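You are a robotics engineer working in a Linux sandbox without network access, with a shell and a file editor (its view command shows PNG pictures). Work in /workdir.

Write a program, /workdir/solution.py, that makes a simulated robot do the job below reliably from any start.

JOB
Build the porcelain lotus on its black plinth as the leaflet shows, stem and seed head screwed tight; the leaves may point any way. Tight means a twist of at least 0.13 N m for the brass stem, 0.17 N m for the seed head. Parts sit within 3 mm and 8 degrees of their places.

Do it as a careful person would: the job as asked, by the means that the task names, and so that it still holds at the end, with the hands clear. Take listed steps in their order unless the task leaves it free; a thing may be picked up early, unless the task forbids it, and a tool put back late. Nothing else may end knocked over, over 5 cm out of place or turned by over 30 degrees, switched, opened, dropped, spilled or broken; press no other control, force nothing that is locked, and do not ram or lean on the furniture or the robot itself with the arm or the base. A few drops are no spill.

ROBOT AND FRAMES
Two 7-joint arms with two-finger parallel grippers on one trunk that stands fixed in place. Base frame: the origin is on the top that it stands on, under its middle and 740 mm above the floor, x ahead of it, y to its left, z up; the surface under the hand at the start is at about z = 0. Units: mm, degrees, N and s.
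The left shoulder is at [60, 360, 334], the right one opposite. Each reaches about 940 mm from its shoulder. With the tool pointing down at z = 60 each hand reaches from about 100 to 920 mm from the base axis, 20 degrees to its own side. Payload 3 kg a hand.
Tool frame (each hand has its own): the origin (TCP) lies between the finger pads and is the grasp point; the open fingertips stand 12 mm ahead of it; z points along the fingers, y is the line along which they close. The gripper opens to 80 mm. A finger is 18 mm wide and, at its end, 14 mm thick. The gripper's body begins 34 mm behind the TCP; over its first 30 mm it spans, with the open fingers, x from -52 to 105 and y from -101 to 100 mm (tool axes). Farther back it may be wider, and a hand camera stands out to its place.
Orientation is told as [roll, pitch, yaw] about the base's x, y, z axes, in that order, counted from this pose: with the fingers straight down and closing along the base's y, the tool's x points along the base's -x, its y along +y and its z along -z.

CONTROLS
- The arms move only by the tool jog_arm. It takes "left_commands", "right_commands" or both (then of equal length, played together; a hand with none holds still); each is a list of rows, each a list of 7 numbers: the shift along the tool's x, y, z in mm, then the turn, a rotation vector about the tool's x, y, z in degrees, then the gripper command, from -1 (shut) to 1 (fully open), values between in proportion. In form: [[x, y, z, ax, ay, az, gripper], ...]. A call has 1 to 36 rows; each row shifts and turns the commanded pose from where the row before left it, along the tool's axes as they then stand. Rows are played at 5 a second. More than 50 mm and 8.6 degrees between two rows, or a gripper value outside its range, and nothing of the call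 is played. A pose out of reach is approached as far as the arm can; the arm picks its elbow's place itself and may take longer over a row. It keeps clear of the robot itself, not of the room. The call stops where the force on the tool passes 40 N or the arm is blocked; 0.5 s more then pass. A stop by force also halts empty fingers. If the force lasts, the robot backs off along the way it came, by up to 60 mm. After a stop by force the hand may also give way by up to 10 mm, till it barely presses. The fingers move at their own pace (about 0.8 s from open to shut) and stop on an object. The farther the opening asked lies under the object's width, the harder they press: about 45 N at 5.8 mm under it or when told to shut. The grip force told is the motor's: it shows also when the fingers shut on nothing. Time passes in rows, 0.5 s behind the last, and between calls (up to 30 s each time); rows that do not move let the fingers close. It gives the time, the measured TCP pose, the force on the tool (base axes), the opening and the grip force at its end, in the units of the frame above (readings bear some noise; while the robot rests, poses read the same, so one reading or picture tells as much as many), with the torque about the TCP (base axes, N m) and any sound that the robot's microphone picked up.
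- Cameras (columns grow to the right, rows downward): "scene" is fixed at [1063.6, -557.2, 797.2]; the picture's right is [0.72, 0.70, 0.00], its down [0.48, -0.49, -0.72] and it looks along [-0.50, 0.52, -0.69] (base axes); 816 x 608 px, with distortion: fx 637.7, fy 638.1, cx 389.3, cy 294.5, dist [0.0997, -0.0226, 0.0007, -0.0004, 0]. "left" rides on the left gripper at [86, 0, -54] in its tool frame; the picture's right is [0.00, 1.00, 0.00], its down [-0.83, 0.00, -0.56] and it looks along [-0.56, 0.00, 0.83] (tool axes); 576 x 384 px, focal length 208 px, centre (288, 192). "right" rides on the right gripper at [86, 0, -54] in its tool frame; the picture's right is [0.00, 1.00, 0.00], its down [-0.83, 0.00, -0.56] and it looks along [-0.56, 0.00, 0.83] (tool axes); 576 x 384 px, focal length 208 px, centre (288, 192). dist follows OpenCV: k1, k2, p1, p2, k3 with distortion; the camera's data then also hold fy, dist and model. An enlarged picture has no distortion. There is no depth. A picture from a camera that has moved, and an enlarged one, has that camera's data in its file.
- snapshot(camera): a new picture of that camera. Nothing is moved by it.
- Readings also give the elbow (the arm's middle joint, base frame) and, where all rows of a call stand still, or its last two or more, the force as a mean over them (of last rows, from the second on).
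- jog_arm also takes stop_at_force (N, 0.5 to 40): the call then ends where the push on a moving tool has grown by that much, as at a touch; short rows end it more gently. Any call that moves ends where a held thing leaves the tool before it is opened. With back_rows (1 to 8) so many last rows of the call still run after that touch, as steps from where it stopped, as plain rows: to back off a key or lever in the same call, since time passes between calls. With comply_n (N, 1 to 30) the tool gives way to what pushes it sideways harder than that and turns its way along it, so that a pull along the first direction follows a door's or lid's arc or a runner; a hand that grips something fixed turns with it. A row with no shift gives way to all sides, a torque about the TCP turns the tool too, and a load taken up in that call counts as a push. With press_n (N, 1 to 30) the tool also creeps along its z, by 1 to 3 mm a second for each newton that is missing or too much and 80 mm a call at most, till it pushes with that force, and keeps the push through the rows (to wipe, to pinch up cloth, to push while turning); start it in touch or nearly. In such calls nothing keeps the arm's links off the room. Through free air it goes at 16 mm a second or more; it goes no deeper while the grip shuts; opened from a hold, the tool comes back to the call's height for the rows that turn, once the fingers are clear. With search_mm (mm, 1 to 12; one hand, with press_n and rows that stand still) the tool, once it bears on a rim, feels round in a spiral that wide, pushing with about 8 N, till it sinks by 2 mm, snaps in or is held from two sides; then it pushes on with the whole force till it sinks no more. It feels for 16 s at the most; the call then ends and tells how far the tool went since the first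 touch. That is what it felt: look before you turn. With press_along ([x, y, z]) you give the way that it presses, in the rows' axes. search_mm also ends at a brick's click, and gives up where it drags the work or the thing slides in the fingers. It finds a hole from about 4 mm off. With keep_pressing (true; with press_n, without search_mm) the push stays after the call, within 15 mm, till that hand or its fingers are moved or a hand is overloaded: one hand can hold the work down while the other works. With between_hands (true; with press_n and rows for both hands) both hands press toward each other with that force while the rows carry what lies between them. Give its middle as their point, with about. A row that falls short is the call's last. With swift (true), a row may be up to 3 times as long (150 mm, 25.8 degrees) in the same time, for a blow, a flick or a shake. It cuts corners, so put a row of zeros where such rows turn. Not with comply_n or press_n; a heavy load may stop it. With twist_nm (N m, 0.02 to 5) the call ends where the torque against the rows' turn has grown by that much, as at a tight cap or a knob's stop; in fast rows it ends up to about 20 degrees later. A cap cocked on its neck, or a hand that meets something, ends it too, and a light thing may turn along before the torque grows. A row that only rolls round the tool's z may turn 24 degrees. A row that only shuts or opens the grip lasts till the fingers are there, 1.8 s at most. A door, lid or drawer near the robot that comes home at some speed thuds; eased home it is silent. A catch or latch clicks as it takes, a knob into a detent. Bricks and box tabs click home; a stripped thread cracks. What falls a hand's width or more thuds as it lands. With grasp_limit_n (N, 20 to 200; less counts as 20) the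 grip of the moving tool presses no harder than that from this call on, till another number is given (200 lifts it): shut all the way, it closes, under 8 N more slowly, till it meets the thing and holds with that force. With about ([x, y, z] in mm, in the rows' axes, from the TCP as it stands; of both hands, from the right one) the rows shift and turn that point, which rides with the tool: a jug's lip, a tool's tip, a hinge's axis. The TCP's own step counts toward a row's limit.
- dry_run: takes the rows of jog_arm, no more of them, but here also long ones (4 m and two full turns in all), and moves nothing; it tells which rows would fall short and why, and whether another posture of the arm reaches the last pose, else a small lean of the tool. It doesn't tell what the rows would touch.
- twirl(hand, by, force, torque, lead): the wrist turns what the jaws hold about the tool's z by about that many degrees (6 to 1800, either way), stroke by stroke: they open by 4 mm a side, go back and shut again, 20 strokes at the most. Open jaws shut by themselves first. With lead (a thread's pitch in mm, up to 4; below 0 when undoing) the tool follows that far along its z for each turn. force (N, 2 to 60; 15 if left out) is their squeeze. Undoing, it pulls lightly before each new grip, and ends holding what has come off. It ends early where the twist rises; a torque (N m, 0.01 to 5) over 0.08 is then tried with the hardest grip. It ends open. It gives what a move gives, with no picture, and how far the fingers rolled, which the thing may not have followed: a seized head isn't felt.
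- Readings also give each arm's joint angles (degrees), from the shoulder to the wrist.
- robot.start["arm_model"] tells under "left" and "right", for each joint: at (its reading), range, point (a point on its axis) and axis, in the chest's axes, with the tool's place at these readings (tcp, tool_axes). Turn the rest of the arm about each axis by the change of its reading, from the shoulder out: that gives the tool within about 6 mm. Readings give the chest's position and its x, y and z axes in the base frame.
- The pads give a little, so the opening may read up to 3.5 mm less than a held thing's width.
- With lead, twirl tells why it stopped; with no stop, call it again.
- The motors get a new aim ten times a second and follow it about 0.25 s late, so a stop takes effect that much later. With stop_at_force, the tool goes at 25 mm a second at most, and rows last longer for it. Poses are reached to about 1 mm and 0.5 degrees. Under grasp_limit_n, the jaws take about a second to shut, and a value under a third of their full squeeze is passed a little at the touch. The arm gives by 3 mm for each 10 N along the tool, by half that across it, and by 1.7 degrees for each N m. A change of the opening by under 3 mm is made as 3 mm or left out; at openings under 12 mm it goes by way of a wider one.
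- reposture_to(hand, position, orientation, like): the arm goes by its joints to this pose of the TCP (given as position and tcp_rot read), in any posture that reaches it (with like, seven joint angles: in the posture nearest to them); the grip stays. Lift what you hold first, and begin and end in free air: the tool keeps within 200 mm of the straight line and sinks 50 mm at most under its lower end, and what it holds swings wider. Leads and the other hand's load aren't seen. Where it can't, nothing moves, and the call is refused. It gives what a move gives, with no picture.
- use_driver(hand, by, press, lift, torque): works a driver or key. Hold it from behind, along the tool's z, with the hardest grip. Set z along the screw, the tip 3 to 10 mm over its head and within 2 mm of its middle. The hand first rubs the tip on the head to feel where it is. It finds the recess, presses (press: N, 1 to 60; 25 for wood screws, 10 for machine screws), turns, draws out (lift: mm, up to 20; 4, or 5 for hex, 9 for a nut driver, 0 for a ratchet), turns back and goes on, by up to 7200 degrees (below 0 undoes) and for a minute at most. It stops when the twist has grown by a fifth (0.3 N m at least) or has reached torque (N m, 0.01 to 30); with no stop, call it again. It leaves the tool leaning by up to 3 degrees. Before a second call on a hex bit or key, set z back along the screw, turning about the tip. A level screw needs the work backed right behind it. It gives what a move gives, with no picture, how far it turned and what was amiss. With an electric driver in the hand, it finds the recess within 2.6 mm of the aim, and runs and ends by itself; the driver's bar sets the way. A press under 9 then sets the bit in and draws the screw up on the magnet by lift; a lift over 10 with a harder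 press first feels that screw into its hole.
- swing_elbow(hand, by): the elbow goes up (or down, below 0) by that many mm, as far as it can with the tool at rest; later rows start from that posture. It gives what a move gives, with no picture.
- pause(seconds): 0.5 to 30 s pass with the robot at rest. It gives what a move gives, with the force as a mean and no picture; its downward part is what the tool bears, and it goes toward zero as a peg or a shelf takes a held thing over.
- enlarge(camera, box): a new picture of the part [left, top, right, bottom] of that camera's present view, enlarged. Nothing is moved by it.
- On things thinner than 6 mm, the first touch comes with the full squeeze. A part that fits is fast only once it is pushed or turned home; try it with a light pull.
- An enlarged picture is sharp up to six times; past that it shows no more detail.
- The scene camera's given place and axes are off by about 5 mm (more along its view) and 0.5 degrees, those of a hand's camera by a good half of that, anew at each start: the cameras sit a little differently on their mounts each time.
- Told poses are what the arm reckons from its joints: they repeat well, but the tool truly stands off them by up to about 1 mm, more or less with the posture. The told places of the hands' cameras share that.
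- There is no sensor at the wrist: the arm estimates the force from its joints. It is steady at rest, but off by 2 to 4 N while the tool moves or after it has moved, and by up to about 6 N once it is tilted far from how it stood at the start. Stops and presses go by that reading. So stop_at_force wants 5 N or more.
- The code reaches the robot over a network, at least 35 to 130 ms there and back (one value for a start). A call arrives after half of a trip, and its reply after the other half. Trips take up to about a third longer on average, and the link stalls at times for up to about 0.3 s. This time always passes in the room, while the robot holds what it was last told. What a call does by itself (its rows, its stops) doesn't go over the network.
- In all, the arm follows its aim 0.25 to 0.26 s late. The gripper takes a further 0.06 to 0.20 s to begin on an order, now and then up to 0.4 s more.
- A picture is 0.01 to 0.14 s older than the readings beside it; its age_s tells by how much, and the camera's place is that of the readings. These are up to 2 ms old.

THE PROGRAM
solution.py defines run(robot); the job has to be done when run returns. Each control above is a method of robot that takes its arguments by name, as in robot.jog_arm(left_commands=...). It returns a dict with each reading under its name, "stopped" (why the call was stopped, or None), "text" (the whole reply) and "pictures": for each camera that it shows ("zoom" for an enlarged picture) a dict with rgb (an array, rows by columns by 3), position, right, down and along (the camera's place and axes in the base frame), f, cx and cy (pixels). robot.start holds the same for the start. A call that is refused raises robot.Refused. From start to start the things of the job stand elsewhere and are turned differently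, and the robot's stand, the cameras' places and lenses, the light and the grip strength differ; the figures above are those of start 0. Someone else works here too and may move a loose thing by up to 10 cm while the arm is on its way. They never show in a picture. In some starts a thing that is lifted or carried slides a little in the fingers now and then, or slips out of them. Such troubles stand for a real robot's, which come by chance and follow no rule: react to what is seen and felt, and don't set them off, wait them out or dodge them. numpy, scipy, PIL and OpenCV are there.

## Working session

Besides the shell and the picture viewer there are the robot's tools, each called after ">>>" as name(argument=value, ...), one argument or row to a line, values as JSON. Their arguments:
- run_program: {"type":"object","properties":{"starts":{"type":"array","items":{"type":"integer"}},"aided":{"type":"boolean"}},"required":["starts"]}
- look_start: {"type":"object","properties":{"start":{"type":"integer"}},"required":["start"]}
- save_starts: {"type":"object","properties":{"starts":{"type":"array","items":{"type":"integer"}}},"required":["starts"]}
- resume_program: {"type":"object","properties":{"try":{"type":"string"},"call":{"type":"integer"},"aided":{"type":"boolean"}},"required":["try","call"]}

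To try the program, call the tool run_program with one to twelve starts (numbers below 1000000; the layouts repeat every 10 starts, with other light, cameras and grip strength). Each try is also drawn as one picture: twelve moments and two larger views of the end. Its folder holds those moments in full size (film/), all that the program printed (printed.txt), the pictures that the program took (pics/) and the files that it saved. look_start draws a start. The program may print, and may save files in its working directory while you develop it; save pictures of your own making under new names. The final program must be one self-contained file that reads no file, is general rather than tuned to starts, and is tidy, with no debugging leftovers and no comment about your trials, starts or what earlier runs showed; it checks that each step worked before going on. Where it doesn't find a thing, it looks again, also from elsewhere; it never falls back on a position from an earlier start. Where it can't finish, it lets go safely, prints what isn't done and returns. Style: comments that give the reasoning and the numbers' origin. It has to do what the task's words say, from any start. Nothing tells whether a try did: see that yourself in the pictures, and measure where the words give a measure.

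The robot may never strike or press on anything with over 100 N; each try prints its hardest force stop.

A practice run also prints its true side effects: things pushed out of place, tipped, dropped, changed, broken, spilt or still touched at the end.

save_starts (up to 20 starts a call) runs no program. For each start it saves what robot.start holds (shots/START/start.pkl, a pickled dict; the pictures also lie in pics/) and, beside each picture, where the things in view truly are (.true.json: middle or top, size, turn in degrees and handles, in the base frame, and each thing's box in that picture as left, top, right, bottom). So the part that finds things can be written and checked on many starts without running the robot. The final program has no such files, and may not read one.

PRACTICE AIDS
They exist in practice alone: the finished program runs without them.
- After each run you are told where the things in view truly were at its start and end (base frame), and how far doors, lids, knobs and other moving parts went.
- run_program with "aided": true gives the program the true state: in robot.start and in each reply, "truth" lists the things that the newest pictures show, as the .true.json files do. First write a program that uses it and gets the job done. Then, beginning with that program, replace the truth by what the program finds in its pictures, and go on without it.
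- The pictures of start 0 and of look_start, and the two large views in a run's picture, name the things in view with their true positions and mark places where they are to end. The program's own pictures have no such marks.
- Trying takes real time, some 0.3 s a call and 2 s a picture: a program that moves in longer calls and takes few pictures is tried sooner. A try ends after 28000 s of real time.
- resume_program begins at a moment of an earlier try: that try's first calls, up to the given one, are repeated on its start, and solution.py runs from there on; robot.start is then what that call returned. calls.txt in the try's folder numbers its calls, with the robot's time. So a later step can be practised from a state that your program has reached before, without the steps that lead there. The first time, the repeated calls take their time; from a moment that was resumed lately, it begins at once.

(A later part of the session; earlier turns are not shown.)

```bash
cd /workdir/work; cat src/vision.py; cat src/x_sab.py src/dev.py
```

```text
# ---------------------------------------------------------------- pictures and edge fitting

class View:
    """One picture of a hand camera, its told place corrected by the camera's mount error."""

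    def __init__(self, picture, mount):
        axes = np.column_stack([picture['right'], picture['down'], picture['along']])
        self.eye = np.array(picture['position'], float) + axes @ mount[:3]
        self.axes = axes @ turn(mount[3:], 1)
        self.f, self.centre = picture['f'], np.array([picture['cx'], picture['cy']]) - 0.5
        self.rgb = np.float32(picture['rgb'])
        self.even = cv2.GaussianBlur(self.rgb, (0, 0), 1.0) / (np.median(self.rgb) + 30)
        self.fields = {}

    def project(self, points):
        q = (points - self.eye) @ self.axes
        return self.centre + self.f * q[..., :2] / np.maximum(q[..., 2:], 1.0)

    def onto(self, pixels, z):
        """Where the rays through these pixels meet the height z."""
        flat = (np.asarray(pixels, float) - self.centre) / self.f
        rays = flat @ self.axes[:, :2].T + self.axes[:, 2]
        return self.eye + rays * (np.asarray(z, float) - self.eye[2])[..., None] / rays[..., 2:]

    def pixels_per_mm(self, point):
        return self.f / max((point - self.eye) @ self.axes[:, 2], 1.0)

    def inside(self, pixels):
        return np.all((pixels > 1) & (pixels < np.array(self.rgb.shape[1::-1]) - 2), axis=-1)

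    def sample(self, image, pixels):
        flat = np.float32(pixels).reshape(-1, pixels.shape[-2], 2)
        values = cv2.remap(image, flat, None, cv2.INTER_LINEAR, borderMode=cv2.BORDER_REPLICATE)
        return values.reshape(pixels.shape[:-1] + image.shape[2:])

    def edge_field(self, blur):
        """Products of the colour gradient (xx, xy, yy), scaled so that a step reads the same
        at any blur."""
        if blur not in self.fields:
            soft = cv2.GaussianBlur(self.even, (0, 0), blur)
            gx, gy = (cv2.Sobel(soft, cv2.CV_32F, *d) * np.hypot(blur, 1.5) / 3.2 for d in ((1, 0), (0, 1)))
            self.fields[blur] = np.dstack([(a * b).sum(2) for a, b in ((gx, gx), (gx, gy), (gy, gy))])
        return self.fields[blur]


# A shape is an array with one row for each edge point: place, tangent, the normals of the two
# faces that meet there, and a radius. A row with a radius lies on the part's axis and stands
# for the outline of a cylinder, which depends on where it is seen from.

def curve(points, face_a=0.0, face_b=0.0, radius=0.0):
    rows = np.zeros((len(points), 13))
    tangents = np.gradient(points, axis=0)
    rows[:, :3], rows[:, 3:6] = points, tangents / np.linalg.norm(tangents, axis=1, keepdims=True)
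    rows[:, 6:9], rows[:, 9:12], rows[:, 12] = face_a, face_b, radius
    return rows


def line(a, b, count, *more):
    return curve(np.linspace(a, b, count + 2, dtype=float)[1:-1], *more)


def circle(radius, z, cap=1, side=0, count=24, x=0.0, y=0.0):
    """A rim, seen if its cap (facing up, or down for -1) or its side is."""
    angles = np.arange(-1, count + 1) * 2 * np.pi / count
    out = np.column_stack([np.cos(angles), np.sin(angles), 0 * angles])
    return curve(out * radius + [x, y, z], cap * UP, side * out + cap * UP * (side == 0))[1:-1]


def flanks(radius, low, high, count):
    return np.vstack([line(low * UP, high * UP, count, 0, 0, r) for r in (radius, -radius)])


def trace(shape, view, places, turns):
    """Pixels, unit normals and visibility of the shape's points, for many poses at once."""
    sight = np.einsum('nji,nj->ni', turns, view.eye - places)[:, None] - shape[:, :3]
    across = np.stack([-sight[..., 1], sight[..., 0], 0 * sight[..., 0]], -1)
    local = shape[:, :3] + shape[:, 12:] * across / (np.linalg.norm(across, axis=-1, keepdims=True) + 1e-9)
    points = places[:, None] + local @ turns.transpose(0, 2, 1)
    pixels = view.project(points)
    along = view.project(points + shape[:, 3:6] @ turns.transpose(0, 2, 1)) - pixels
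    normals = along[..., ::-1] * [1, -1] / (np.linalg.norm(along, axis=-1, keepdims=True) + 1e-9)
    facing = np.maximum((sight * shape[:, 6:9]).sum(-1), (sight * shape[:, 9:12]).sum(-1)) >= 0
    return pixels, normals, facing


def scores(shape, views, places, turns, slack):
    """For each pose, the share of its edge points that have an edge within about `slack` mm."""
    total = 0.0
    for view in views:
        pixels, n, facing = trace(shape, view, places, turns)
        blur = round(max(0.6 * slack * view.pixels_per_mm(places[0]), 1.0))
        xx, xy, yy = np.moveaxis(view.sample(view.edge_field(blur), pixels), -1, 0)
        across = xx * n[..., 0] ** 2 + 2 * xy * n[..., 0] * n[..., 1] + yy * n[..., 1] ** 2
        step = np.sqrt(np.maximum(across - 2 * (xx + yy - across), 0))     # only edges that run our way
        total += (step / (step + 0.12) * facing * view.inside(pixels)).sum(1) / facing.sum(1)
    return total / len(views)


def nearest_edges(view, pixels, normals, reach):
    """Offset along each normal (pixels) to the best edge within reach, and its weight."""
    offsets = np.arange(-np.ceil(reach) - 2, np.ceil(reach) + 3)
    strips = view.sample(view.even, pixels[:, None] + offsets[:, None] * normals[:, None])
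    slope = np.linalg.norm(strips[:, 2:] - strips[:, :-2], axis=2)
    before, middle, after = slope[:, :-2], slope[:, 1:-1], slope[:, 2:]
    merit = middle * ((middle >= before) & (middle >= after)) * np.exp(-(offsets[2:-2] / reach) ** 2)
    best = np.arange(len(pixels)), merit.argmax(1)
    peak = 0.5 * (after - before)[best] / ((2 * middle - before - after)[best] + 1e-6)
    return offsets[2:-2][best[1]] + np.clip(peak, -0.5, 0.5), (merit[best] / (merit[best] + 0.08)) ** 2


def descend(traces, count, stiffness, reaches):
    """Robust Gauss-Newton fit of `count` parameters to the nearest edges. traces(x) gives, for
    rows x of parameters, (view, pixels per mm, pixels, normals, visibility) of each view."""
    x = np.zeros(count)
    for reach in reaches:
        matrix, vector = np.diag(stiffness * np.ones(count)), -stiffness * x
        for view, scale, pixels, normals, facing in traces(x + np.vstack([0 * x, 0.1 * np.eye(count)])):
            offsets, weights = nearest_edges(view, pixels[0], normals[0], max(reach * scale, 2.0))
            offsets = offsets / scale
            weights *= facing[0] * view.inside(pixels[0]) / (1 + (2.5 * offsets / reach) ** 2)
            slopes = ((pixels[1:] - pixels[0]) * normals[0]).sum(-1) / (0.1 * scale)
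            matrix, vector = matrix + (slopes * weights) @ slopes.T, vector + slopes @ (weights * offsets)
        x = x + np.linalg.solve(matrix, vector)
    return x


def refine(shape, views, place, axes, shifts, spins=(), reaches=(2, 2, 1.5, 1, 1, 0.6, 0.6)):
    """Fits a pose, letting it shift along `shifts` and turn about `spins` (base frame)."""
    shifts, spins = np.reshape(shifts, (-1, 3)), np.reshape(spins, (-1, 3))

    def poses(x):
        return place + x[:, :len(shifts)] @ shifts, turn(x[:, len(shifts):] @ spins, 1) @ axes

    def traces(x):
        return [(view, view.pixels_per_mm(place), *trace(shape, view, *poses(x))) for view in views]

    places, turns = poses(descend(traces, len(shifts) + len(spins), 1e-3, reaches)[None])
    return places[0], turns[0]


def pad_edges(opening):
    """Edges of the black finger pads (tool frame) that a hand camera sees: the tip, the two
    seams with the white finger, and the far lower edge."""
    edges = [([8.75, 2, 8.5], [8.75, 8.7, 8.5], 8), ([8.75, 9.75, 7.5], [8.75, 9.75, -7], 12),
             ([6.7, 7.45, -8], [-7.7, 7.45, -8], 10), ([-8.75, 2, -6.75], [-8.75, 6.4, -6.75], 6)]
    return np.vstack([line(*((np.array([a, b]) + [0, opening / 2, 0]) * [1, side, 1]), count)
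                      for a, b, count in edges for side in (1, -1)])


def mount_error(picture, tool_place, tool_axes, opening):
    """How far the camera truly sits from its told place (shift, turn; its own axes), from where
    its picture shows the pads. Only the roll of the turn can be told from them."""
    view, shape = View(picture, np.zeros(6)), pad_edges(opening)
    shifts = grid(steps(9, 1), steps(9, 1), steps(15, 1.5)) @ view.axes.T
    place, axes = best_pose(shape, [view], tool_place + shifts, tool_axes[None], 0.9)
    place, axes = refine(shape, [view], place, axes, np.eye(3), view.axes[:, 2], (1.5, 1, 1, 0.5, 0.5))
    back = tool_axes @ axes.T
    eye = tool_place + back @ (view.eye - place)
    error = np.r_[(eye - view.eye) @ view.axes, Rotation.from_matrix(back).as_rotvec(degrees=True) @ view.axes]
    return error, scores(shape, [view], place[None], axes[None], 0.2)[0]

# ---- sabotage: lets each part fall once on its way, in starts whose number is in the range
import os as _os, random as _random
_START = int(_os.getcwd().rsplit('start', 1)[-1]) if 'start' in _os.getcwd() else -1
note('cwd', _os.getcwd())
if 1000 <= _START < 2000:
    _ST['cap'] = 2600
    _rng, _dropped, _approach = _random.Random(_START), set(), Lotus.approach
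    def _ap2(s, hand, top):
        kind = hand.held.kind
        odds = {BEAD: 0.25, STEM: _START % 100 < 3, LARGE_LEAF: 0.5, SMALL_LEAF: 0.5}.get(kind, 1)
        first = len(s.stack) not in _dropped; _dropped.add(len(s.stack))
        if first and _rng.random() < odds:
            R = s.threading_axes(hand); yaw = hand.split(R)[0]
            rows = hand.rows([(aloft(s.plinth.place + 60 * heading(yaw)), attitude(yaw, min(hand.pitch_needed, 40)))], 35, 8)
            k = _rng.randrange(len(rows) + 1)
            if _rng.random() < 0.2 and kind in PETAL_YAWS:
                hand.move((aloft(s.plinth.place + 60 * heading(yaw)), attitude(yaw, min(hand.pitch_needed, 40))), step=35)
                rows = hand.rows([(s.plinth.at(top + 12) - R @ hand.held.place, R)], 12, 8); k = _rng.randrange(1, len(rows) + 1)
            rows = [[*map(float, r), -1.0 if i < k else (hand.width + 6) / 40 - 1] for i, r in enumerate(rows + [[0] * 6] * 2)][:k + 3]
            hand.read(hand.robot.jog_arm(**{hand.name + '_commands': rows}))
            note('SAB', kind.name, k, 'at', hand.p, 'from stem', np.hypot(*(hand.p - s.plinth.place)[:2]).round())
            hand.grip(0)
        return _approach(s, hand, top)
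    Lotus.approach = _ap2
    _add3 = Lotus.add
    def _add4(s, kind):
        try:
            return _add3(s, kind)
        except Setback as e:
            note('SKIPPED', kind.name, e); s.clear_hands()
            if kind is STEM: raise
            _dropped.discard(len(s.stack))
    Lotus.add = _add4
    _find = Lotus.find
    def _find2(s, kind):
        try:
            return _find(s, kind)
        except Setback:
            note('LOST', [(t['centre'], t['tilt']) for t in _ST['truth'] if _NAMES[kind.name] in t['name']])
            raise RuntimeError('lost')
    Lotus.find = _find2
    def _add5(s, kind):
        try:
            return _add4(s, kind)
        except RuntimeError as e:
            if str(e) != 'lost' or kind is STEM: raise
            note('SKIPPED', kind.name); _dropped.discard(len(s.stack))
    Lotus.add = _add5
    _screw = Lotus.screw
    def _screw2(s, hand, kind, height):
        if kind is SEED_HEAD and len(s.stack) < 11: raise RuntimeError('short stack')
        return _screw(s, hand, kind, height)
    Lotus.screw = _screw2


# ---- development logging
import pickle, functools, traceback, time as _time
_LOG, _TXT, _CTX = [], open('log.txt', 'w'), ['']
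np.set_printoptions(suppress=True, precision=2, linewidth=200)
_NAMES = {"leaf's hub": 'leaf', 'plinth': 'plinth', 'stem': 'brass', 'bead': 'bead', 'large leaf': 'large', 'small leaf': 'small lotus', 'sepal ring': 'sepal', 'widest ring': 'widest',
          'wide ring': 'wide p', 'narrow ring': 'narrow', 'smallest ring': 'smallest', 'seed head': 'seed'}
_ST = dict(clock=0, truth=None)
def note(*a):
    print(f"[{_ST['clock']:6.1f}]", *a, file=_TXT, flush=True)
def _ps(p): return f'{p.kind.name} {p.place} ax {np.degrees(p.axes[:, 2])} yaw {p.yaw:.1f}'
def _tr(kind, near):
    T = [t for t in _ST['truth'] or [] if _NAMES[kind.name] in t['name']]
    if not T: return ''
    t = min(T, key=lambda t: np.linalg.norm(np.array(t['centre']) - near)); return f"TRUE {t['centre']} yaw {t['yaw']} tilt {t['tilt']}"
class _Spy:
    def __init__(s, robot): s._r = robot
    def __getattr__(s, n):
        f = getattr(s._r, n)
        if n in ('start', 'Refused'): return f
        def g(**k):
            r = f(**k)
            _ST['clock'] = r.get('clock', _ST['clock'])
            if _ST['clock'] > _ST.get('cap', 2000): raise RuntimeError('clock cap')
            if r.get('truth'): _ST['truth'] = r['truth']
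            if n == 'jog_arm':
                h = 'left' if 'left_commands' in k else 'right'
                snd = [l for l in r['text'].split('\n') if 'sound' in l.lower()]
                _LOG.append(dict(tag='jog', ctx=_CTX[-1], hand=h, clock=r['clock'], rows=k[h + '_commands'], opts={a: b for a, b in k.items() if 'commands' not in a},
                                 r={a: b for a, b in r.items() if a not in ('pictures', 'truth')}))
                if r['stopped'] or snd or 'short' in r['text']: note('   jog', _CTX[-1], h, (r['stopped'] or '')[:60], snd, [l[:90] for l in r['text'].split('\n') if 'short' in l], r[h + '_position'], r[h + '_force'], r[h + '_width'])
            return r
        return g
def _wrap(owner, name, after=None):
    f = owner[name] if isinstance(owner, dict) else getattr(owner, name)
    @functools.wraps(f)
    def g(*a, **k):
        _CTX.append(name)
        try:
            r = f(*a, **k)
        except Setback as e:
            if not hasattr(e, 'told'): e.told = note('SETBACK in', name, e)
            raise
        finally:
            _CTX.pop()
        if after: after(r, *a, **k)
        return r
    owner.__setitem__(name, g) if isinstance(owner, dict) else setattr(owner, name, g)
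def _pic(pic, hand, box=None):
    d = {k: v for k, v in pic.items() if k != 'rgb'}; d['png'] = cv2.imencode('.jpg', pic['rgb'], [1, 96, cv2.IMWRITE_JPEG_SAMPLING_FACTOR, cv2.IMWRITE_JPEG_SAMPLING_FACTOR_444])[1]
    _ST['n'] = _ST.get('n', -1) + 1
    _LOG.append(dict(tag='pic', n=_ST['n'], ctx='/'.join(_CTX[1:]), hand=hand.name, p=hand.p.copy(), R=hand.R.copy(), width=hand.width, mount=hand.mount, pic=d, truth=_ST['truth'], clock=_ST['clock'],
                     held=hand.held and (hand.held.kind.name, hand.held.place.copy(), hand.held.axes.copy()), step=_ST.get('step')))
_wrap(Hand, 'picture', _pic)
_wrap(Hand, 'calibrate', lambda r, h: note('mount', h.name, h.mount))
_score = Part.score
def _sc(p, views):
    s = _score(p, views); _ST['score'] = s
    if _CTX[-1] not in ('recognise', 'part_in_hand'): note(f"  #{_ST['n']} {_CTX[-1]} {s:.2f}", _ps(p), _tr(p.kind, p.place))
    return s
Part.score = _sc
_wrap(globals(), 'recognise', lambda r, kind, views, near, table: note(f"  #{_ST['n']} recognise {kind.name} at {near.mean(0)} {r[0]:.2f}", r[1] and _ps(r[1]), _tr(kind, near.mean(0))))
_wrap(globals(), 'part_in_hand', lambda r, *a: note(f"  #{_ST['n']} look_in_hand {r[0]:.2f}", _ps(r[1]), _tr(r[1].kind, r[1].place)))
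_wrap(globals(), 'stem_in_hand')
_wrap(Hand, 'look_in_hand', lambda r, h: note('    held', _ps(h.held), 'w', h.width))
_wrap(Lotus, 'choose_grasp', lambda r, s, h, *a: note('  grasp', h.name, r[0], round(h.split(r[1])[0]), h.split(r[1])[1], 'out', r[2]))
_wrap(Lotus, 'pick_up', lambda r, s, h, *a: note('    picked', _ps(h.held), 'w', h.width, h.reply[h.name + '_grasp_force']))
_wrap(Lotus, 'sight_post', lambda r, s, h: note(f"  #{_ST['n']} post", r, 'plinth', s.plinth.place))
_wrap(Lotus, 'thread', lambda r, s, h: note('  threaded base', h.held.moved(h.p, h.R).place, 'lowest', round(s.lowest_base(h), 1), 'tcp', h.p, round(h.split(h.R)[0]), h.split(h.R)[1], h.reply[h.name + '_force']))
def _tq(r, h, *a):
    note('    turn', h.name, round(a[-2] if len(a) > 2 else a[-1] if np.ndim(a[0]) else a[0]), 'T', h.reply[h.name + '_ft_torque'], 'F', h.reply[h.name + '_force'], h.reply[h.name + '_grasp_force'], h.width, h.p)
_wrap(Hand, 'swivel', _tq); _wrap(Arm, 'roll', lambda r, h, *a: a[0] > 0 and _tq(r, h, *a))
_wrap(Lotus, 'hold_plinth', lambda r, s, h: note('  hold', h.name, h.p, h.reply[h.name + '_force']))
_wrap(Lotus, 'feel_foot', lambda r, s, h: note('    felt', _ps(h.held)))
for _n in ('find', 'find_plinth', 'fit_plinth', 'inspect', 'screw', 'tighten_foot', 'tighten_head', 'put_back', 'clear_hands', 'approach', 'line_up', 'true_up'): _wrap(Lotus, _n)
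for _n in ('survey', 'let_go', 'look_at'): _wrap(Hand, _n)
_add = Lotus.add
def _add2(s, kind, *a):
    pickle.dump(_LOG, open('log.pkl', 'wb'))
    _ST['step'] = (len(s.stack), kind.name); note('==', len(s.stack), kind.name, 'elbows', [h.reply[h.name + '_elbow'] for h in s.hands]); return _add(s, kind, *a)
Lotus.add = _add2
def _all(tag):
    note('ALL', tag, ' '.join(f"{t['name'][:10].replace(' ', '_')}:{t['centre'][2]:.0f}/{t['yaw']:.0f}/{t['tilt']}" for t in _ST['truth'] or [] if abs(t['centre'][1]) < 130 and 'leaflet' not in t['name']))
_wrap(Lotus, 'side_view', lambda r, s, h, k: _all('inspect'))
_wrap(Lotus, 'turn_ring', lambda r, s, h, ring, d: note('  TURN_RING', ring.kind.name, round(d, 1)))
_wrap(Lotus, 'stroke', lambda r, s, *a: s.stack and _all('stroke'))
_run = run
def run(robot):
    try:
        _run(_Spy(robot))
        note('END')
    except Exception:
        note(traceback.format_exc()); print(traceback.format_exc()[-600:])
    finally:
        pickle.dump(_LOG, open('log.pkl', 'wb'))
```

```bash
cd /workdir/work; cat src/parts.py
```

```text
# ---------------------------------------------------------------- the parts
# Sizes are in mm, measured on the parts. A part's origin is the middle of its underside, z runs
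# along its bore, and x points to a petal's tip or to the leaf's blade.

def hub(height):
    """An 18 mm hub with a 9 mm bore; both edges lie 1 mm down, under their chamfers."""
    return np.vstack([circle(4.5, height - 1), circle(9.15, height - 1, side=1)])


def barrel(height):
    """A hub that stands free, so that its whole outside shows."""
    return np.vstack([hub(height), circle(9.15, 1, cap=-1, side=1), circle(4.5, 1, cap=-1), flanks(9.15, 1, height - 1, 6)])


def petals(count, radius, height, inward, downward, breadth=1.0):
    """The rim from each tip toward the next notch; it falls inward and downward as a parabola."""
    s = np.linspace(0, 1, 9)
    r, z = radius - inward[0] * s - inward[1] * s ** 2, height - downward[0] * s - downward[1] * s ** 2
    angles = [(k + way * breadth * s / 2) * 2 * np.pi / count for k in range(count) for way in (1, -1)]
    return np.vstack([curve(np.column_stack([r * np.cos(a), r * np.sin(a), z]))[1:-1] for a in angles])


def blade(middle, radius):
    stalk = [line([10, y, 7], [middle - radius, y, 7], 5) for y in (-2.5, 2.5)]
    return np.vstack([circle(radius, 11.3, count=40, x=middle), *stalk])


def block(half, height):
    """Top edges (1 mm down, as they are rounded) and foot edges of a square block."""
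    return np.vstack([line(half * (heading(a) - heading(a + 90)) + z * UP,
                           half * (heading(a) + heading(a + 90)) + z * UP, 14, cap * UP, heading(a))
                      for a in (0, 90, 180, 270) for z, cap in ((height - 1, 1), (0.5, -1))])


def threaded_end(top, length):
    """An M8 end: its flat, the taper under it, and the thread down to where it stops."""
    return np.vstack([circle(3.3, top, count=16), circle(4.0, top - 2.5, count=16),
                      flanks(4.15, top - length + 2, top - 3, 4), circle(4.2, top - length, cap=-1, side=1, count=16)])


@dataclass(eq=False)
class Kind:
    name: str
    colour: tuple       # log(red / green), log(blue / green), log(green), less those of the table
    size: float         # radius of its patch of colour, seen from above
    reach: float        # how far it extends from its axis
    top: float          # its height
    shape: np.ndarray
    height: float = 0   # what it adds to the stack
    period: float = 0   # the turn that repeats its outline; 0 if it is round


STEM_LENGTH, PLINTH_TOP, STUD_TOP = 181.0, 30.0, 41.0
FOOT = np.vstack([circle(12, 16, side=1), circle(11.7, 0.5, cap=-1, side=1), flanks(12, 0, 16, 3)])
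TIP = np.vstack([threaded_end(STEM_LENGTH, 13.5), flanks(4.1, 135, STEM_LENGTH - 13, 8)])
STUD = threaded_end(STUD_TOP, STUD_TOP - PLINTH_TOP)
POD = np.vstack([circle(13.4, 26, side=1, count=32), circle(13.2, 13, cap=-1, side=1), flanks(13.2, 13, 25, 4),
                 circle(7.6, 0, cap=-1, side=1, count=16), circle(4.2, 0, cap=-1, count=12)])
HUB_TOP = np.vstack([hub(1.3), circle(5.8, 1.3), circle(8, 1.3)])      # in the hand it shows 1.3 mm too high
SEEDS = np.vstack([circle(2.1, 26.9, count=8, x=x, y=y)
                   for x, y, _ in [0 * UP] + [7.85 * heading(k * 360 / 7) for k in range(7)]])

PLINTH = Kind('plinth', (-0.16, 0.25, -0.73), 55, 78, STUD_TOP, block(55, PLINTH_TOP), period=90)
STEM = Kind('stem', (0.2, -0.45, -0.7), 12, 12, STEM_LENGTH, np.vstack([FOOT, flanks(4.1, 20, 135, 16), TIP]), 16)
ROD = Kind('stem', STEM.colour, 12, 12, STEM_LENGTH, np.vstack([FOOT, flanks(4.1, 20, 165, 16)]), 16)
BEAD = Kind('bead', (-0.40, -0.15, -0.40), 9, 9, 18, barrel(18), 18)
LARGE_LEAF = Kind('large leaf', (-0.67, -0.04, -0.40), 38, 102, 14, np.vstack([hub(14), blade(64.3, 38.1)]), 14, 360)
SMALL_LEAF = Kind('small leaf', (-0.67, -0.04, -0.40), 27, 80, 14, np.vstack([hub(14), blade(53.2, 27.1)]), 14, 360)
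LEAF_HUB = Kind("leaf's hub", LARGE_LEAF.colour, 9, 9, 14, barrel(14), 14)
SEPALS = Kind('sepal ring', (-0.32, -0.32, -0.16), 32, 36, 12,
              np.vstack([hub(12), petals(5, 35.7, 9.5, (2.6, 2.3), (0.4, 2.3), 0.62)]), 12, 72)
WIDEST = Kind('widest ring', (-0.09, 0.20, 0.06), 56, 62, 43,
              np.vstack([hub(15), petals(8, 61.7, 42.8, (5.5, 4.1), (12.8, 9.6))]), 15, 45)
WIDE = Kind('wide ring', (0.06, 0.24, -0.12), 47, 52, 39,
            np.vstack([hub(15), petals(8, 51.9, 38.6, (4.6, 3.2), (12.2, 8.7))]), 15, 45)
NARROW = Kind('narrow ring', (0.30, 0.35, -0.56), 38, 41, 32,
              np.vstack([hub(15), petals(7, 40.8, 31.6, (3.6, 1.8), (9.3, 7.4))]), 15, 360 / 7)
SMALLEST = Kind('smallest ring', (0.62, 0.52, -1.17), 27, 29, 24,
                np.vstack([hub(15), petals(6, 28.9, 23.8, (2.5, 0.4), (6.3, 5.4))]), 15, 60)
SEED_HEAD = Kind('seed head', (-0.02, -0.66, 0.03), 13, 14, 26, np.vstack([POD, SEEDS]), 26, 360 / 7)
LEAVES, RINGS = (LARGE_LEAF, SMALL_LEAF), (WIDEST, WIDE, NARROW, SMALLEST)
BOWLS = RINGS[:3]       # wide enough for the fingers to reach the hub
KINDS = (PLINTH, STEM, BEAD, *LEAVES, SEPALS, *RINGS, SEED_HEAD)

WOODS = [(0, 0, 0), (0.06, 0.04, -0.5), (0.08, 0.0, -1.1), (0.22, -0.14, -0.35)]    # table, board, shade, floor
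PALETTE = WOODS + sorted({kind.colour for kind in KINDS})
BOARD = 10.0                                                                         # the boards' thickness
TOPS = np.float32([0, BOARD, 0, 0] + [max(BOARD + kind.top * (kind is not STEM) for kind in KINDS if kind.colour == colour)
                                      for colour in PALETTE[len(WOODS):]])
GREENS = [PALETTE.index(kind.colour) for kind in (BEAD, LARGE_LEAF, SEPALS)]


@dataclass
class Part:
    kind: Kind
    place: np.ndarray
    axes: np.ndarray

    @property
    def tilt(self):
        return np.degrees(np.arccos(np.clip(self.axes[2, 2], -1, 1)))

    @property
    def yaw(self):
        a = self.axes
        return np.degrees(np.arctan2(a[1, 0] - a[0, 1], a[0, 0] + a[1, 1]))

    @property
    def points(self):
        return self.place + self.kind.shape[:, :3] @ self.axes.T

    def at(self, z):
        return self.place + z * self.axes[:, 2]

    def reversed(self):
        """End for end, which to a bead is all the same."""
        return Part(self.kind, self.at(self.kind.top), self.axes @ turn([1, 0, 0], 180))

    def moved(self, p, R):
        return Part(self.kind, p + R @ self.place, R @ self.axes)

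    def seen_from(self, p, R):
        return self.moved(-R.T @ p, R.T)

    def score(self, views):
        return scores(self.kind.shape, views, self.place[None], self.axes[None], 0.3)[0]


# ---------------------------------------------------------------- finding them

LEVEL, FLAT = np.eye(3)[None], np.eye(3)[:2]      # the one upright pose; the two level directions


def grid(*axes):
    return np.stack(np.meshgrid(*axes, indexing='ij'), -1).reshape(-1, len(axes)).astype(float)


def steps(limit, step):
    return np.arange(-limit, limit + step / 2, step)


def log_colour(rgb):
    red, green, blue = np.moveaxis(np.log(rgb + 4), -1, 0)
    return np.stack([red - green, blue - green, green], -1)


def table_colour(view):
    """The bare table is the brighter half of what lies in front of the robot. Colours are told
    against it, which takes out the light's strength and the camera's cast."""
    pixels = view.project(grid(np.arange(330, 690, 8), steps(550, 8), [0]))
    colours = log_colour(view.sample(view.rgb, pixels[view.inside(pixels) & (pixels[:, 1] < FINGER_ROW)]))
    return np.median(colours[colours[:, 2] > np.percentile(colours[:, 2], 55)], axis=0)


def classify(colours):
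    """Index of the nearest colour of the palette; brightness counts little, as shade changes it."""
    weights = np.float32([1, 1, 0.25])
    palette = np.float32(PALETTE) * weights
    return ((palette ** 2).sum(1) - 2 * (colours * weights) @ palette.T).argmin(-1)


def share(mask, inner, outer):
    """How much of the ring between these radii (mm) is filled, on a map of 2 mm cells."""
    r = np.hypot(*np.meshgrid(*[steps(2 * int(outer / 2), 2)] * 2))
    kernel = np.float32((r >= inner) & (r <= outer))
    return cv2.filter2D(np.float32(mask), -1, kernel / kernel.sum())


FINGER_ROW = 244        # the open fingers begin below this row of a hand camera's whole picture


class Survey:
    """A whole picture, sorted by colour: where parts may lie, and what is in a hand's way."""

    def __init__(self, view):
        self.view, self.table = view, table_colour(view)
        self.labels = np.uint8(classify(log_colour(view.rgb) - self.table))
        self.labels[FINGER_ROW:] = 0
        self.leaflet = self.blank_leaflet()
        xs, ys = np.arange(120, 780, 2), view.eye[1] + steps(420, 2)
        self.cells = grid(xs, ys, [20]).reshape(len(xs), len(ys), 3)        # at a part's mid height

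    def blank_leaflet(self):
        """The leaflet is the long white patch that runs out of the picture's top. Its drawings
        would pass for parts, so it is blanked. Gives points of its foot."""
        white = cv2.morphologyEx(np.uint8(self.labels == PALETTE.index(WIDEST.colour)), cv2.MORPH_CLOSE, np.ones((3, 3)))
        for outline in cv2.findContours(white, cv2.RETR_EXTERNAL, cv2.CHAIN_APPROX_SIMPLE)[0]:
            rim = self.view.onto(outline[:, 0], 0)
            if outline[:, 0, 1].min() == 0 and np.ptp(rim[:, 1]) > 190:
                cv2.fillConvexPoly(self.labels, cv2.convexHull(outline), 0)
                return rim[rim[:, 0] > rim[:, 0].max() - 40]

    def look_up(self, image, points):
        return cv2.remap(image, np.float32(self.view.project(points)), None, cv2.INTER_NEAREST)

    def spots(self, kind):
        """Merit and place of where such a part may be: a disc of its size full of its colour,
        with little of that colour around it."""
        if kind is STEM:
            return self.rods()
        own = np.float32(self.labels == PALETTE.index(kind.colour))
        like = np.float32(np.isin(self.labels, GREENS)) if kind is BEAD else own
        merit = (share(self.look_up((own + like) / 2, self.cells), 0, kind.size)
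                 - share(self.look_up(like, self.cells), kind.size + 4, 1.2 * kind.size + 8))
        return [(merit[at], self.cells[at][None]) for at in self.peaks(merit, max(kind.size, 16))]

    def rods(self):
        """Merit and ends of thin brass lines as long as the stem, upright or lying."""
        own = np.float32(self.labels == PALETTE.index(STEM.colour))
        lines = [(70 * UP, UP)] + [(-8 * UP, heading(a)) for a in range(0, 180, 6)]        # middle, direction
        filled = [np.mean([self.look_up(own, self.cells + middle + t * way) for t in steps(84, 21)], axis=0)
                  for middle, way in lines]
        merits = np.array([share(line, 0, 2) - share(line, 12, 16) for line in filled])
        merits[0] *= 1.3        # seen from aside, an upright line also passes for a lying one
        found = []
        for at in self.peaks(merits.max(0), 60):
            middle, way = lines[merits[:, at[0], at[1]].argmax()]
            found.append((merits.max(0)[at], self.cells[at] + middle + np.outer([-90, 90], way)))
        return found

    def peaks(self, merit, apart):
        merit, found = merit.copy(), []
        while merit.max() > 0.25 and len(found) < 5:
            found.append(np.unravel_index(merit.argmax(), merit.shape))
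            merit[np.linalg.norm(self.cells - self.cells[found[-1]], axis=-1) < apart] = 0
        return found

    def crowding(self, points, target):
        """For each row of points, how deep they reach into things other than the target. A point
        can be inside a thing only if it shows on its patch of colour and lies under its top."""
        tops = cv2.medianBlur(TOPS[self.labels], 3)
        outline = self.view.project(np.vstack([target.points, target.points * [1, 1, 0] + BOARD * UP]))
        own = cv2.fillConvexPoly(np.zeros_like(self.labels), cv2.convexHull(np.int32(outline)), 1)
        tops[cv2.dilate(own, np.ones((5, 5))) > 0] = 0
        depth = sum(weight * np.maximum(self.look_up(cv2.dilate(tops, np.ones((size, size))), points) - points[..., 2], 0)
                    for size, weight in ((3, 1.0), (11, 0.1)))      # touching counts more than coming close
        if self.leaflet is not None:                                 # it leans back at 55 degrees
            x, y, z = np.moveaxis(points, -1, 0)
            beside = np.maximum(self.leaflet[:, 1].min() - y, y - self.leaflet[:, 1].max())
            depth += (beside < 15) * np.maximum(1.45 * (self.leaflet[:, 0].max() + 15 - x) - z, 0)
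        return depth.sum(-1)


def best_pose(shape, views, places, turns, slack):
    """The best of these poses; places and turns are paired as numpy broadcasts them."""
    places, turns = np.broadcast_arrays(np.asarray(places)[..., None], turns)
    places, turns = places[..., 0].reshape(-1, 3), turns.reshape(-1, 3, 3)
    best = np.concatenate([scores(shape, views, places[i:i + 2000], turns[i:i + 2000], slack)
                           for i in range(0, len(places), 2000)]).argmax()
    return places[best], turns[best]


def leanings(limit, step):
    """Rotations that lean the z axis every way, by up to `limit` degrees."""
    leans = grid(steps(limit, step), steps(limit, step), [0])
    return turn(leans[np.linalg.norm(leans, axis=1) <= limit + 1], 1)


def spins(period, step):
    return turn(grid([0], [0], np.arange(0, max(period, 1), step)), 1)


def dark_spots(view, near, within):
    """Pixels that may be a hub's bore: much darker than the ring around them."""
    scale, grey = view.pixels_per_mm(near), view.even.sum(2)
    depth = cv2.GaussianBlur(grey, (0, 0), 6 * scale) / (cv2.GaussianBlur(grey, (0, 0), 2 * scale) + 0.15)
    rows, columns = np.nonzero((depth == cv2.dilate(depth, np.ones((15, 15)))) & (depth > 1.15))
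    spots = np.column_stack([columns, rows])[np.argsort(-depth[rows, columns])]
    return spots[np.linalg.norm(spots - view.project(near), axis=1) < within * scale][:4]


def patch_middle(kind, views, near, table):
    """The middle of a small part, from its patch of colour in two views. Their told places
    disagree by a millimetre or two, too much for so small a thing, so they are moved to agree."""
    rays = {}
    for view in views:
        labels = classify(log_colour(cv2.blur(view.rgb, (5, 5))) - table)
        patch = np.isin(labels, GREENS if kind is BEAD else PALETTE.index(kind.colour))
        outlines = cv2.findContours(np.uint8(patch), cv2.RETR_EXTERNAL, cv2.CHAIN_APPROX_SIMPLE)[0]
        least = (0.7 * kind.size * view.pixels_per_mm(near)) ** 2
        middles = [np.array([m['m10'], m['m01']]) / m['m00']
                   for m in (cv2.moments(cv2.convexHull(o)) for o in outlines) if m['m00'] > least]
        if middles:
            ray = view.onto(min(middles, key=lambda m: np.linalg.norm(m - view.project(near))), 0) - view.eye
            rays[view] = np.eye(3) - np.outer(ray, ray) / (ray @ ray)       # takes out what runs along the ray
    middle = np.linalg.solve(sum(rays.values(), 1e-3 * np.eye(3)),
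                             sum((across @ view.eye for view, across in rays.items()), 1e-3 * near))
    for view, across in rays.items():
        view.eye[0] += np.clip(across @ (middle - view.eye), -1.5, 1.5)[0] * (kind is BEAD)
    return middle


def first_guesses(kind, views, spot, table):
    """Rough poses of a loose part near this spot."""
    near = spot.mean(0)
    if kind is STEM and np.ptp(spot[:, 2]) > 0:
        places = near * [1, 1, 0] + grid(steps(18, 1.5), steps(18, 1.5), [0, BOARD, PLINTH_TOP])
        yield best_pose(kind.shape, views, places, LEVEL, 1)
    elif kind is STEM:
        for foot, tip in (spot, spot[::-1]):
            axes, turns = righting(UP, tip - foot), righting(UP, tip - foot) @ leanings(12, 3)
            middles = near + grid(steps(6, 3), steps(6, 3), steps(24, 4)) @ axes.T
            yield best_pose(kind.shape[::2], views, middles[:, None] - 90 * turns[:, :, 2], turns, 2)
    elif kind is SEED_HEAD:
        places = patch_middle(kind, views, near, table) - 24 * UP + grid(steps(3, 1), steps(3, 1), steps(6, 3))
        place, _ = best_pose(POD, views, places, LEVEL, 1)
        yield best_pose(kind.shape, views, place, spins(kind.period, 5), 1)
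    elif kind is BEAD:
        middles = patch_middle(kind, views, near, table) * [1, 1, 0] + grid(steps(3, 1), steps(3, 1), [9, BOARD + 9])
        for turns in (LEVEL, spins(180, 7.5) @ turn([0, 1, 0], 90)):         # standing, lying
            yield best_pose(kind.shape, views, middles[:, None] - 9 * turns[:, :, 2], turns, 1)
    else:
        for pixel in dark_spots(views[0], near, kind.reach - kind.size + 25 + np.ptp(spot[:, 1]) / 2):
            tops = views[0].onto(pixel, near[2] + np.arange(-12.0, 50.0, 2.0))
            top, axes = best_pose(hub(0), views, tops[:, None], leanings(45, 15), 1.5)
            top, axes = refine(hub(0), views, top, axes, np.eye(3), axes.T[:2], (2, 1.5, 1))
            if scores(hub(0), views, top[None], axes[None], 0.5)[0] > 0.3:
                leans = leanings(27, 9 if kind in LEAVES else 4.5) @ axes
                turns = (leans[:, None] @ spins(kind.period, 3)).reshape(-1, 3, 3)
                yield best_pose(kind.shape[::2], views, top - kind.height * turns[:, :, 2], turns, 2)


def colour_fits(part, view, table):
    """Whether the part has its kind's colour. The hubs of the leaves and of the sepal ring look
    much like beads, so a bead must also stand clear of other green."""
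    kind = part.kind
    pixels = trace(kind.shape, view, part.place[None], part.axes[None])[0][0]
    middle = view.project(part.at(9)) if kind is BEAD else pixels.mean(0)
    colours = log_colour(view.sample(view.rgb, middle + 0.85 * (pixels - middle))) - table
    seen = PALETTE[classify(np.median(colours, axis=0))]
    if kind is not BEAD:
        return kind is STEM or seen == kind.colour
    around = part.at(9) + 20 * np.array([heading(a) for a in range(0, 360, 10)])
    green = np.isin(classify(log_colour(view.sample(view.rgb, view.project(around))) - table), GREENS)
    return seen in (BEAD.colour, SEPALS.colour) and green.mean() < 0.4


def fitted(kind, views, place, axes):
    """The part, fitted freely from this rough pose."""
    return Part(kind, *refine(kind.shape, views, place, axes, np.eye(3), axes.T[:3 if kind.period else 2]))


def rested(part, views):
    """The free fit scatters by 3 mm in height and some degrees in tilt. So the part is taken to
    stand or lie flat on the table or on a board, unless that fits clearly worse."""
    kind, lying = part.kind, part.tilt > 45
    slope = -0.046 * (kind is STEM)         # from its foot down to its tip
    axes = righting(part.axes[:, 2], part.axes[:, 2] * [1, 1, 0] + slope * UP if lying else UP) @ part.axes
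    place = part.at(kind.height) - kind.height * axes[:, 2]
    for z in np.array([0, BOARD, PLINTH_TOP]) + kind.size * lying:
        if abs(place[2] - z) < 4.5:
            place[2] = z
    flat = Part(kind, *refine(kind.shape, views, place, axes, FLAT, UP if kind.period or lying else ()))
    slight = np.linalg.norm(axes[:, 2] - part.axes[:, 2]) * max(kind.reach, kind.top) < 3.5
    return flat if slight or flat.score(views) > part.score(views) - 0.05 else part


def recognise(kind, views, spot, table):
    """Score and pose of such a part near this spot, from two enlarged views."""
    parts = [rested(fitted(kind, views, *guess), views) for guess in first_guesses(kind, views, spot, table)]
    found = [(part.score(views), part) for part in parts if colour_fits(part, views[0], table)]
    return max(found, key=lambda pair: pair[0], default=(0, None))


def from_near_by(view, part):
    """The part in a close, slanting view. Only this tells for sure which way a small one lies."""
    kind, lying = part.kind, part.tilt > 60
    open_to_doubt = lying and kind is not STEM
    turns = spins(360 * open_to_doubt, 7.5) @ part.axes
    middles = part.at(kind.top / 2) + grid(steps(4, 1), steps(4, 1), steps(BOARD * open_to_doubt, BOARD))
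    guess = best_pose(kind.shape, [view], middles[:, None] - kind.top / 2 * turns[:, :, 2], turns, 1)
    return Part(kind, *refine(kind.shape, [view], *guess, FLAT, UP if kind.period or lying else ()))


def part_in_hand(view, was, R):
    """Score and pose of a held part, which may have slid along the pads, swung about the line
    between them, or turned. A ring's petals are modelled only to 2 mm, so they tell just its turn.
    Its hub alone gives no distance, but it lies in the pads' groove and can only slide down."""
    kind, up = was.kind, was.axes[:, 2]
    core = HUB_TOP if kind in (SEPALS, *RINGS) else kind.shape - kind.height * np.eye(13)[2]      # origin at the top
    ways = np.array([up] if kind in (SEPALS, *BOWLS) else [up, np.cross(R[:, 1], up)])
    tops = was.at(kind.height) + grid(np.arange(-9, 3.5, 0.75), steps(4.5, 0.75))[:, :len(ways)] @ ways
    fits = []
    for swings, doubt in ((steps(0, 1), 0), (steps(20, 5), 0.08)):       # swung far, a round top looks the same again
        turns = turn(np.outer(swings, R[:, 1]), 1) @ was.axes
        top, axes = best_pose(core, [view], np.unique(tops, axis=0)[:, None], turns, 0.7)
        top, axes = refine(core, [view], top, axes, ways, R[:, 1], (1, 1, 0.6, 0.6, 0.4))
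        fits.append((scores(core, [view], top[None], axes[None], 0.3)[0] - doubt, top - kind.height * axes[:, 2], axes))
    score, place, axes = max(fits, key=lambda fit: fit[0])
    if kind.period:
        place, axes = best_pose(kind.shape, [view], place, axes @ spins(kind.period, 2), 1.5)
        place, axes = refine(kind.shape, [view], place, axes, (), axes[:, 2])
    return score, Part(kind, place, axes)


def stem_in_hand(view, was, p, R):
    """The held stem. Along the fingers it lies in the pads' groove; across them it may lie anywhere.
    The camera tells its slide only to 3 mm, so a smaller change than twice that is not believed."""
    length, swings = (p - was.place) @ was.axes[:, 2], turn(np.outer(steps(8, 0.4), R[:, 1]), 1) @ was.axes
    across = abs(was.axes[:, 2] @ R[:, 2]) < 0.5
    pivot = was.at(length) if across else p
    places = pivot - (length + np.arange(-9, 33.0))[:, None, None] * swings[:, :, 2]
    slid = np.linalg.norm(best_pose(STEM.shape[::2], [view], places, swings, 1.2)[0] - pivot)
    length = slid if abs(slid - length) > 6 else length
    shape = STEM.shape - length * np.eye(13)[2]         # with its origin between the pads
    pivots = pivot + np.outer(steps(4 * across, 1), R[:, 2])[:, None]
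    pivot, axes = refine(shape, [view], *best_pose(shape, [view], pivots, swings, 1), R[:, 2] if across else (), was.axes.T[:2])
    stem = Part(STEM, pivot - length * axes[:, 2], axes)
    return stem.score([view]), stem
```

```bash
cd /workdir; ls runs | tail -22; for s in 68 69; do echo == $s; grep -n "SETBACK\|TURN_RING\|jog.*passed\|^\[.*END" runs/021_start$s/log.txt | cut -c1-230; done
```

```text
019_start47
019_start48
020_start50
020_start51
020_start52
020_start53
020_start54
020_start55
020_start56
020_start57
020_start58
020_start59
021_start1000
021_start1001
021_start1002
021_start1003
021_start1004
021_start1005
021_start1006
021_start1007
021_start68
021_start69
== 68
222:[ 676.1] SETBACK in look_at the seed head is no longer where it was
269:[ 836.5] END
== 69
47:[ 183.6] SETBACK in line_up the bead is no longer where it was
239:[ 698.7]    jog hold_plinth right stopped in row 1 (right hand): the force on the tool passed  [] [] [464.0, -64.4, 43.2] [-5.8, 0.9, -0.6] 67.8
287:[ 851.8] END
```

```bash
cd /workdir/work; cat jl.py show.py dat.py lib.py st_slip.py | head -120
```

```text
import sys; from dat import *
np.set_printoptions(suppress=True, precision=1, linewidth=200)
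run,s,t0,t1=int(sys.argv[1]),int(sys.argv[2]),float(sys.argv[3]),float(sys.argv[4])
for e in jogs(run,s):
    if t0<=e['clock']<=t1:
        h=e['hand'];r=e['r']; rows=np.array(e['rows'])
        print(f"{e['clock']:6.1f}",e['ctx'][:10],h[0],len(rows),rows[:,:6].sum(0),round((rows[-1,6]+1)*40,1),e['opts'] or '', '->',r[h+'_position'],r[h+'_tcp_rot'],'F',r[h+'_force'],r[h+'_width'],(r['stopped'] or '')[-30:])
from lib import *
run,s=int(sys.argv[1]),int(sys.argv[2]); P=pics(run,s); ns=[int(a) for a in sys.argv[3:]]
mont([bgr(P[n],f"{n} {P[n]['ctx'].split('/')[-1]}") for n in ns],'a.png',min(len(ns),4) if len(ns)!=6 else 3,400 if len(ns)>6 else 480)
import pickle,cv2,numpy as np,glob
def load(run,s):
    L=pickle.load(open(f'/workdir/runs/{run:03d}_start{s}/log.pkl','rb'))
    for e in L:
        if 'pic' in e: e['pic']['rgb']=cv2.imdecode(e['pic']['png'],1)
    return L
def bgr(e,txt=None):
    im=np.ascontiguousarray(e['pic']['rgb'][...,::-1])
    if txt is not None: cv2.putText(im,txt,(4,18),0,.6,(0,255,255),1)
    return im
def pics(run,s):
    P=[e for e in pickle.load(open(f'/workdir/runs/{run:03d}_start{s}/log.pkl','rb')) if e['tag']=='pic']
    for e in P: e['pic']['rgb']=cv2.imdecode(e['pic']['png'],1)
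    return P
def jogs(run,s): return [e for e in pickle.load(open(f'/workdir/runs/{run:03d}_start{s}/log.pkl','rb')) if e['tag']=='jog']
import sys,os; sys.path.insert(0,'/workdir/work')
from dat import *; from mont import mont
def use(*names,g=None):
    g=g if g is not None else sys._getframe(1).f_globals
    for n in names: exec(compile(open(f'/workdir/work/src/{n}.py').read(),n,'exec'),g)
def draw(g,view,shape,p,R,crop=None,im=None,col=(0,255,0)):
    im=np.ascontiguousarray(np.uint8(view.rgb)[...,::-1]) if im is None else im
    px,n,f=g['trace'](shape,view,p[None],R[None])
    for u,ok in zip(px[0],f[0]):
        if ok and abs(u).max()<3000: cv2.circle(im,tuple(np.int32(u*16)),16,col,-1,cv2.LINE_AA,4)
    if crop:
        c=px[0].mean(0); h=int(max(np.ptp(px[0],axis=0).max()*.5*crop,20)); im=cv2.getRectSubPix(im,(2*h,2*h),(float(c[0]),float(c[1])))
    return im
import sys,glob,re
from dat import *
np.set_printoptions(suppress=True, precision=0, linewidth=220)
for d in sorted(glob.glob('../runs/0*_start*/log.pkl')):
    run,s=map(int,re.search(r'(\d+)_start(\d+)',d).groups())
    if run<int(sys.argv[1]): continue
    L=pickle.load(open(d,'rb')); t0=None; step=None; n=0; path=0
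    for i,e in enumerate(L):
        if e['tag']=='pic': step=e.get('step'); continue
        if e['tag']!='jog': continue
        h=e['hand']; r=e['r']; p=np.array(r[h+'_position'])
        if e['ctx']=='pick_up' and 'grasp_limit_n' in e['opts']: t0,p0,h0,path,last=e['clock'],p,h,0,p; n+=1; continue
        if t0 and h==h0:
            path+=np.linalg.norm(p-last); last=p
            if e['rows'][0][6]>-.99: t0=None
            elif r[h+'_width']<3 or 'left the tool' in (r['stopped'] or ''):
                nxt=[x for x in L[i:] if x['tag']=='pic'][:1]
                key={'stem':'brass','large leaf':'large','small leaf':'small lotus','wide ring':'wide p','smallest ring':'smallest'}.get(step[1],step[1].split()[0])
                T=[(t['centre'],t['tilt']) for x in [x for x in L[i:] if x['tag']=='pic'][:6] for t in (x['truth'] or []) if key in t['name']][-1:]
                print(run,s,step,'pick',n,e['ctx'],f"{e['clock']-t0:.1f}s path {path:.0f} from",p0,'at',p,T); t0=None
```

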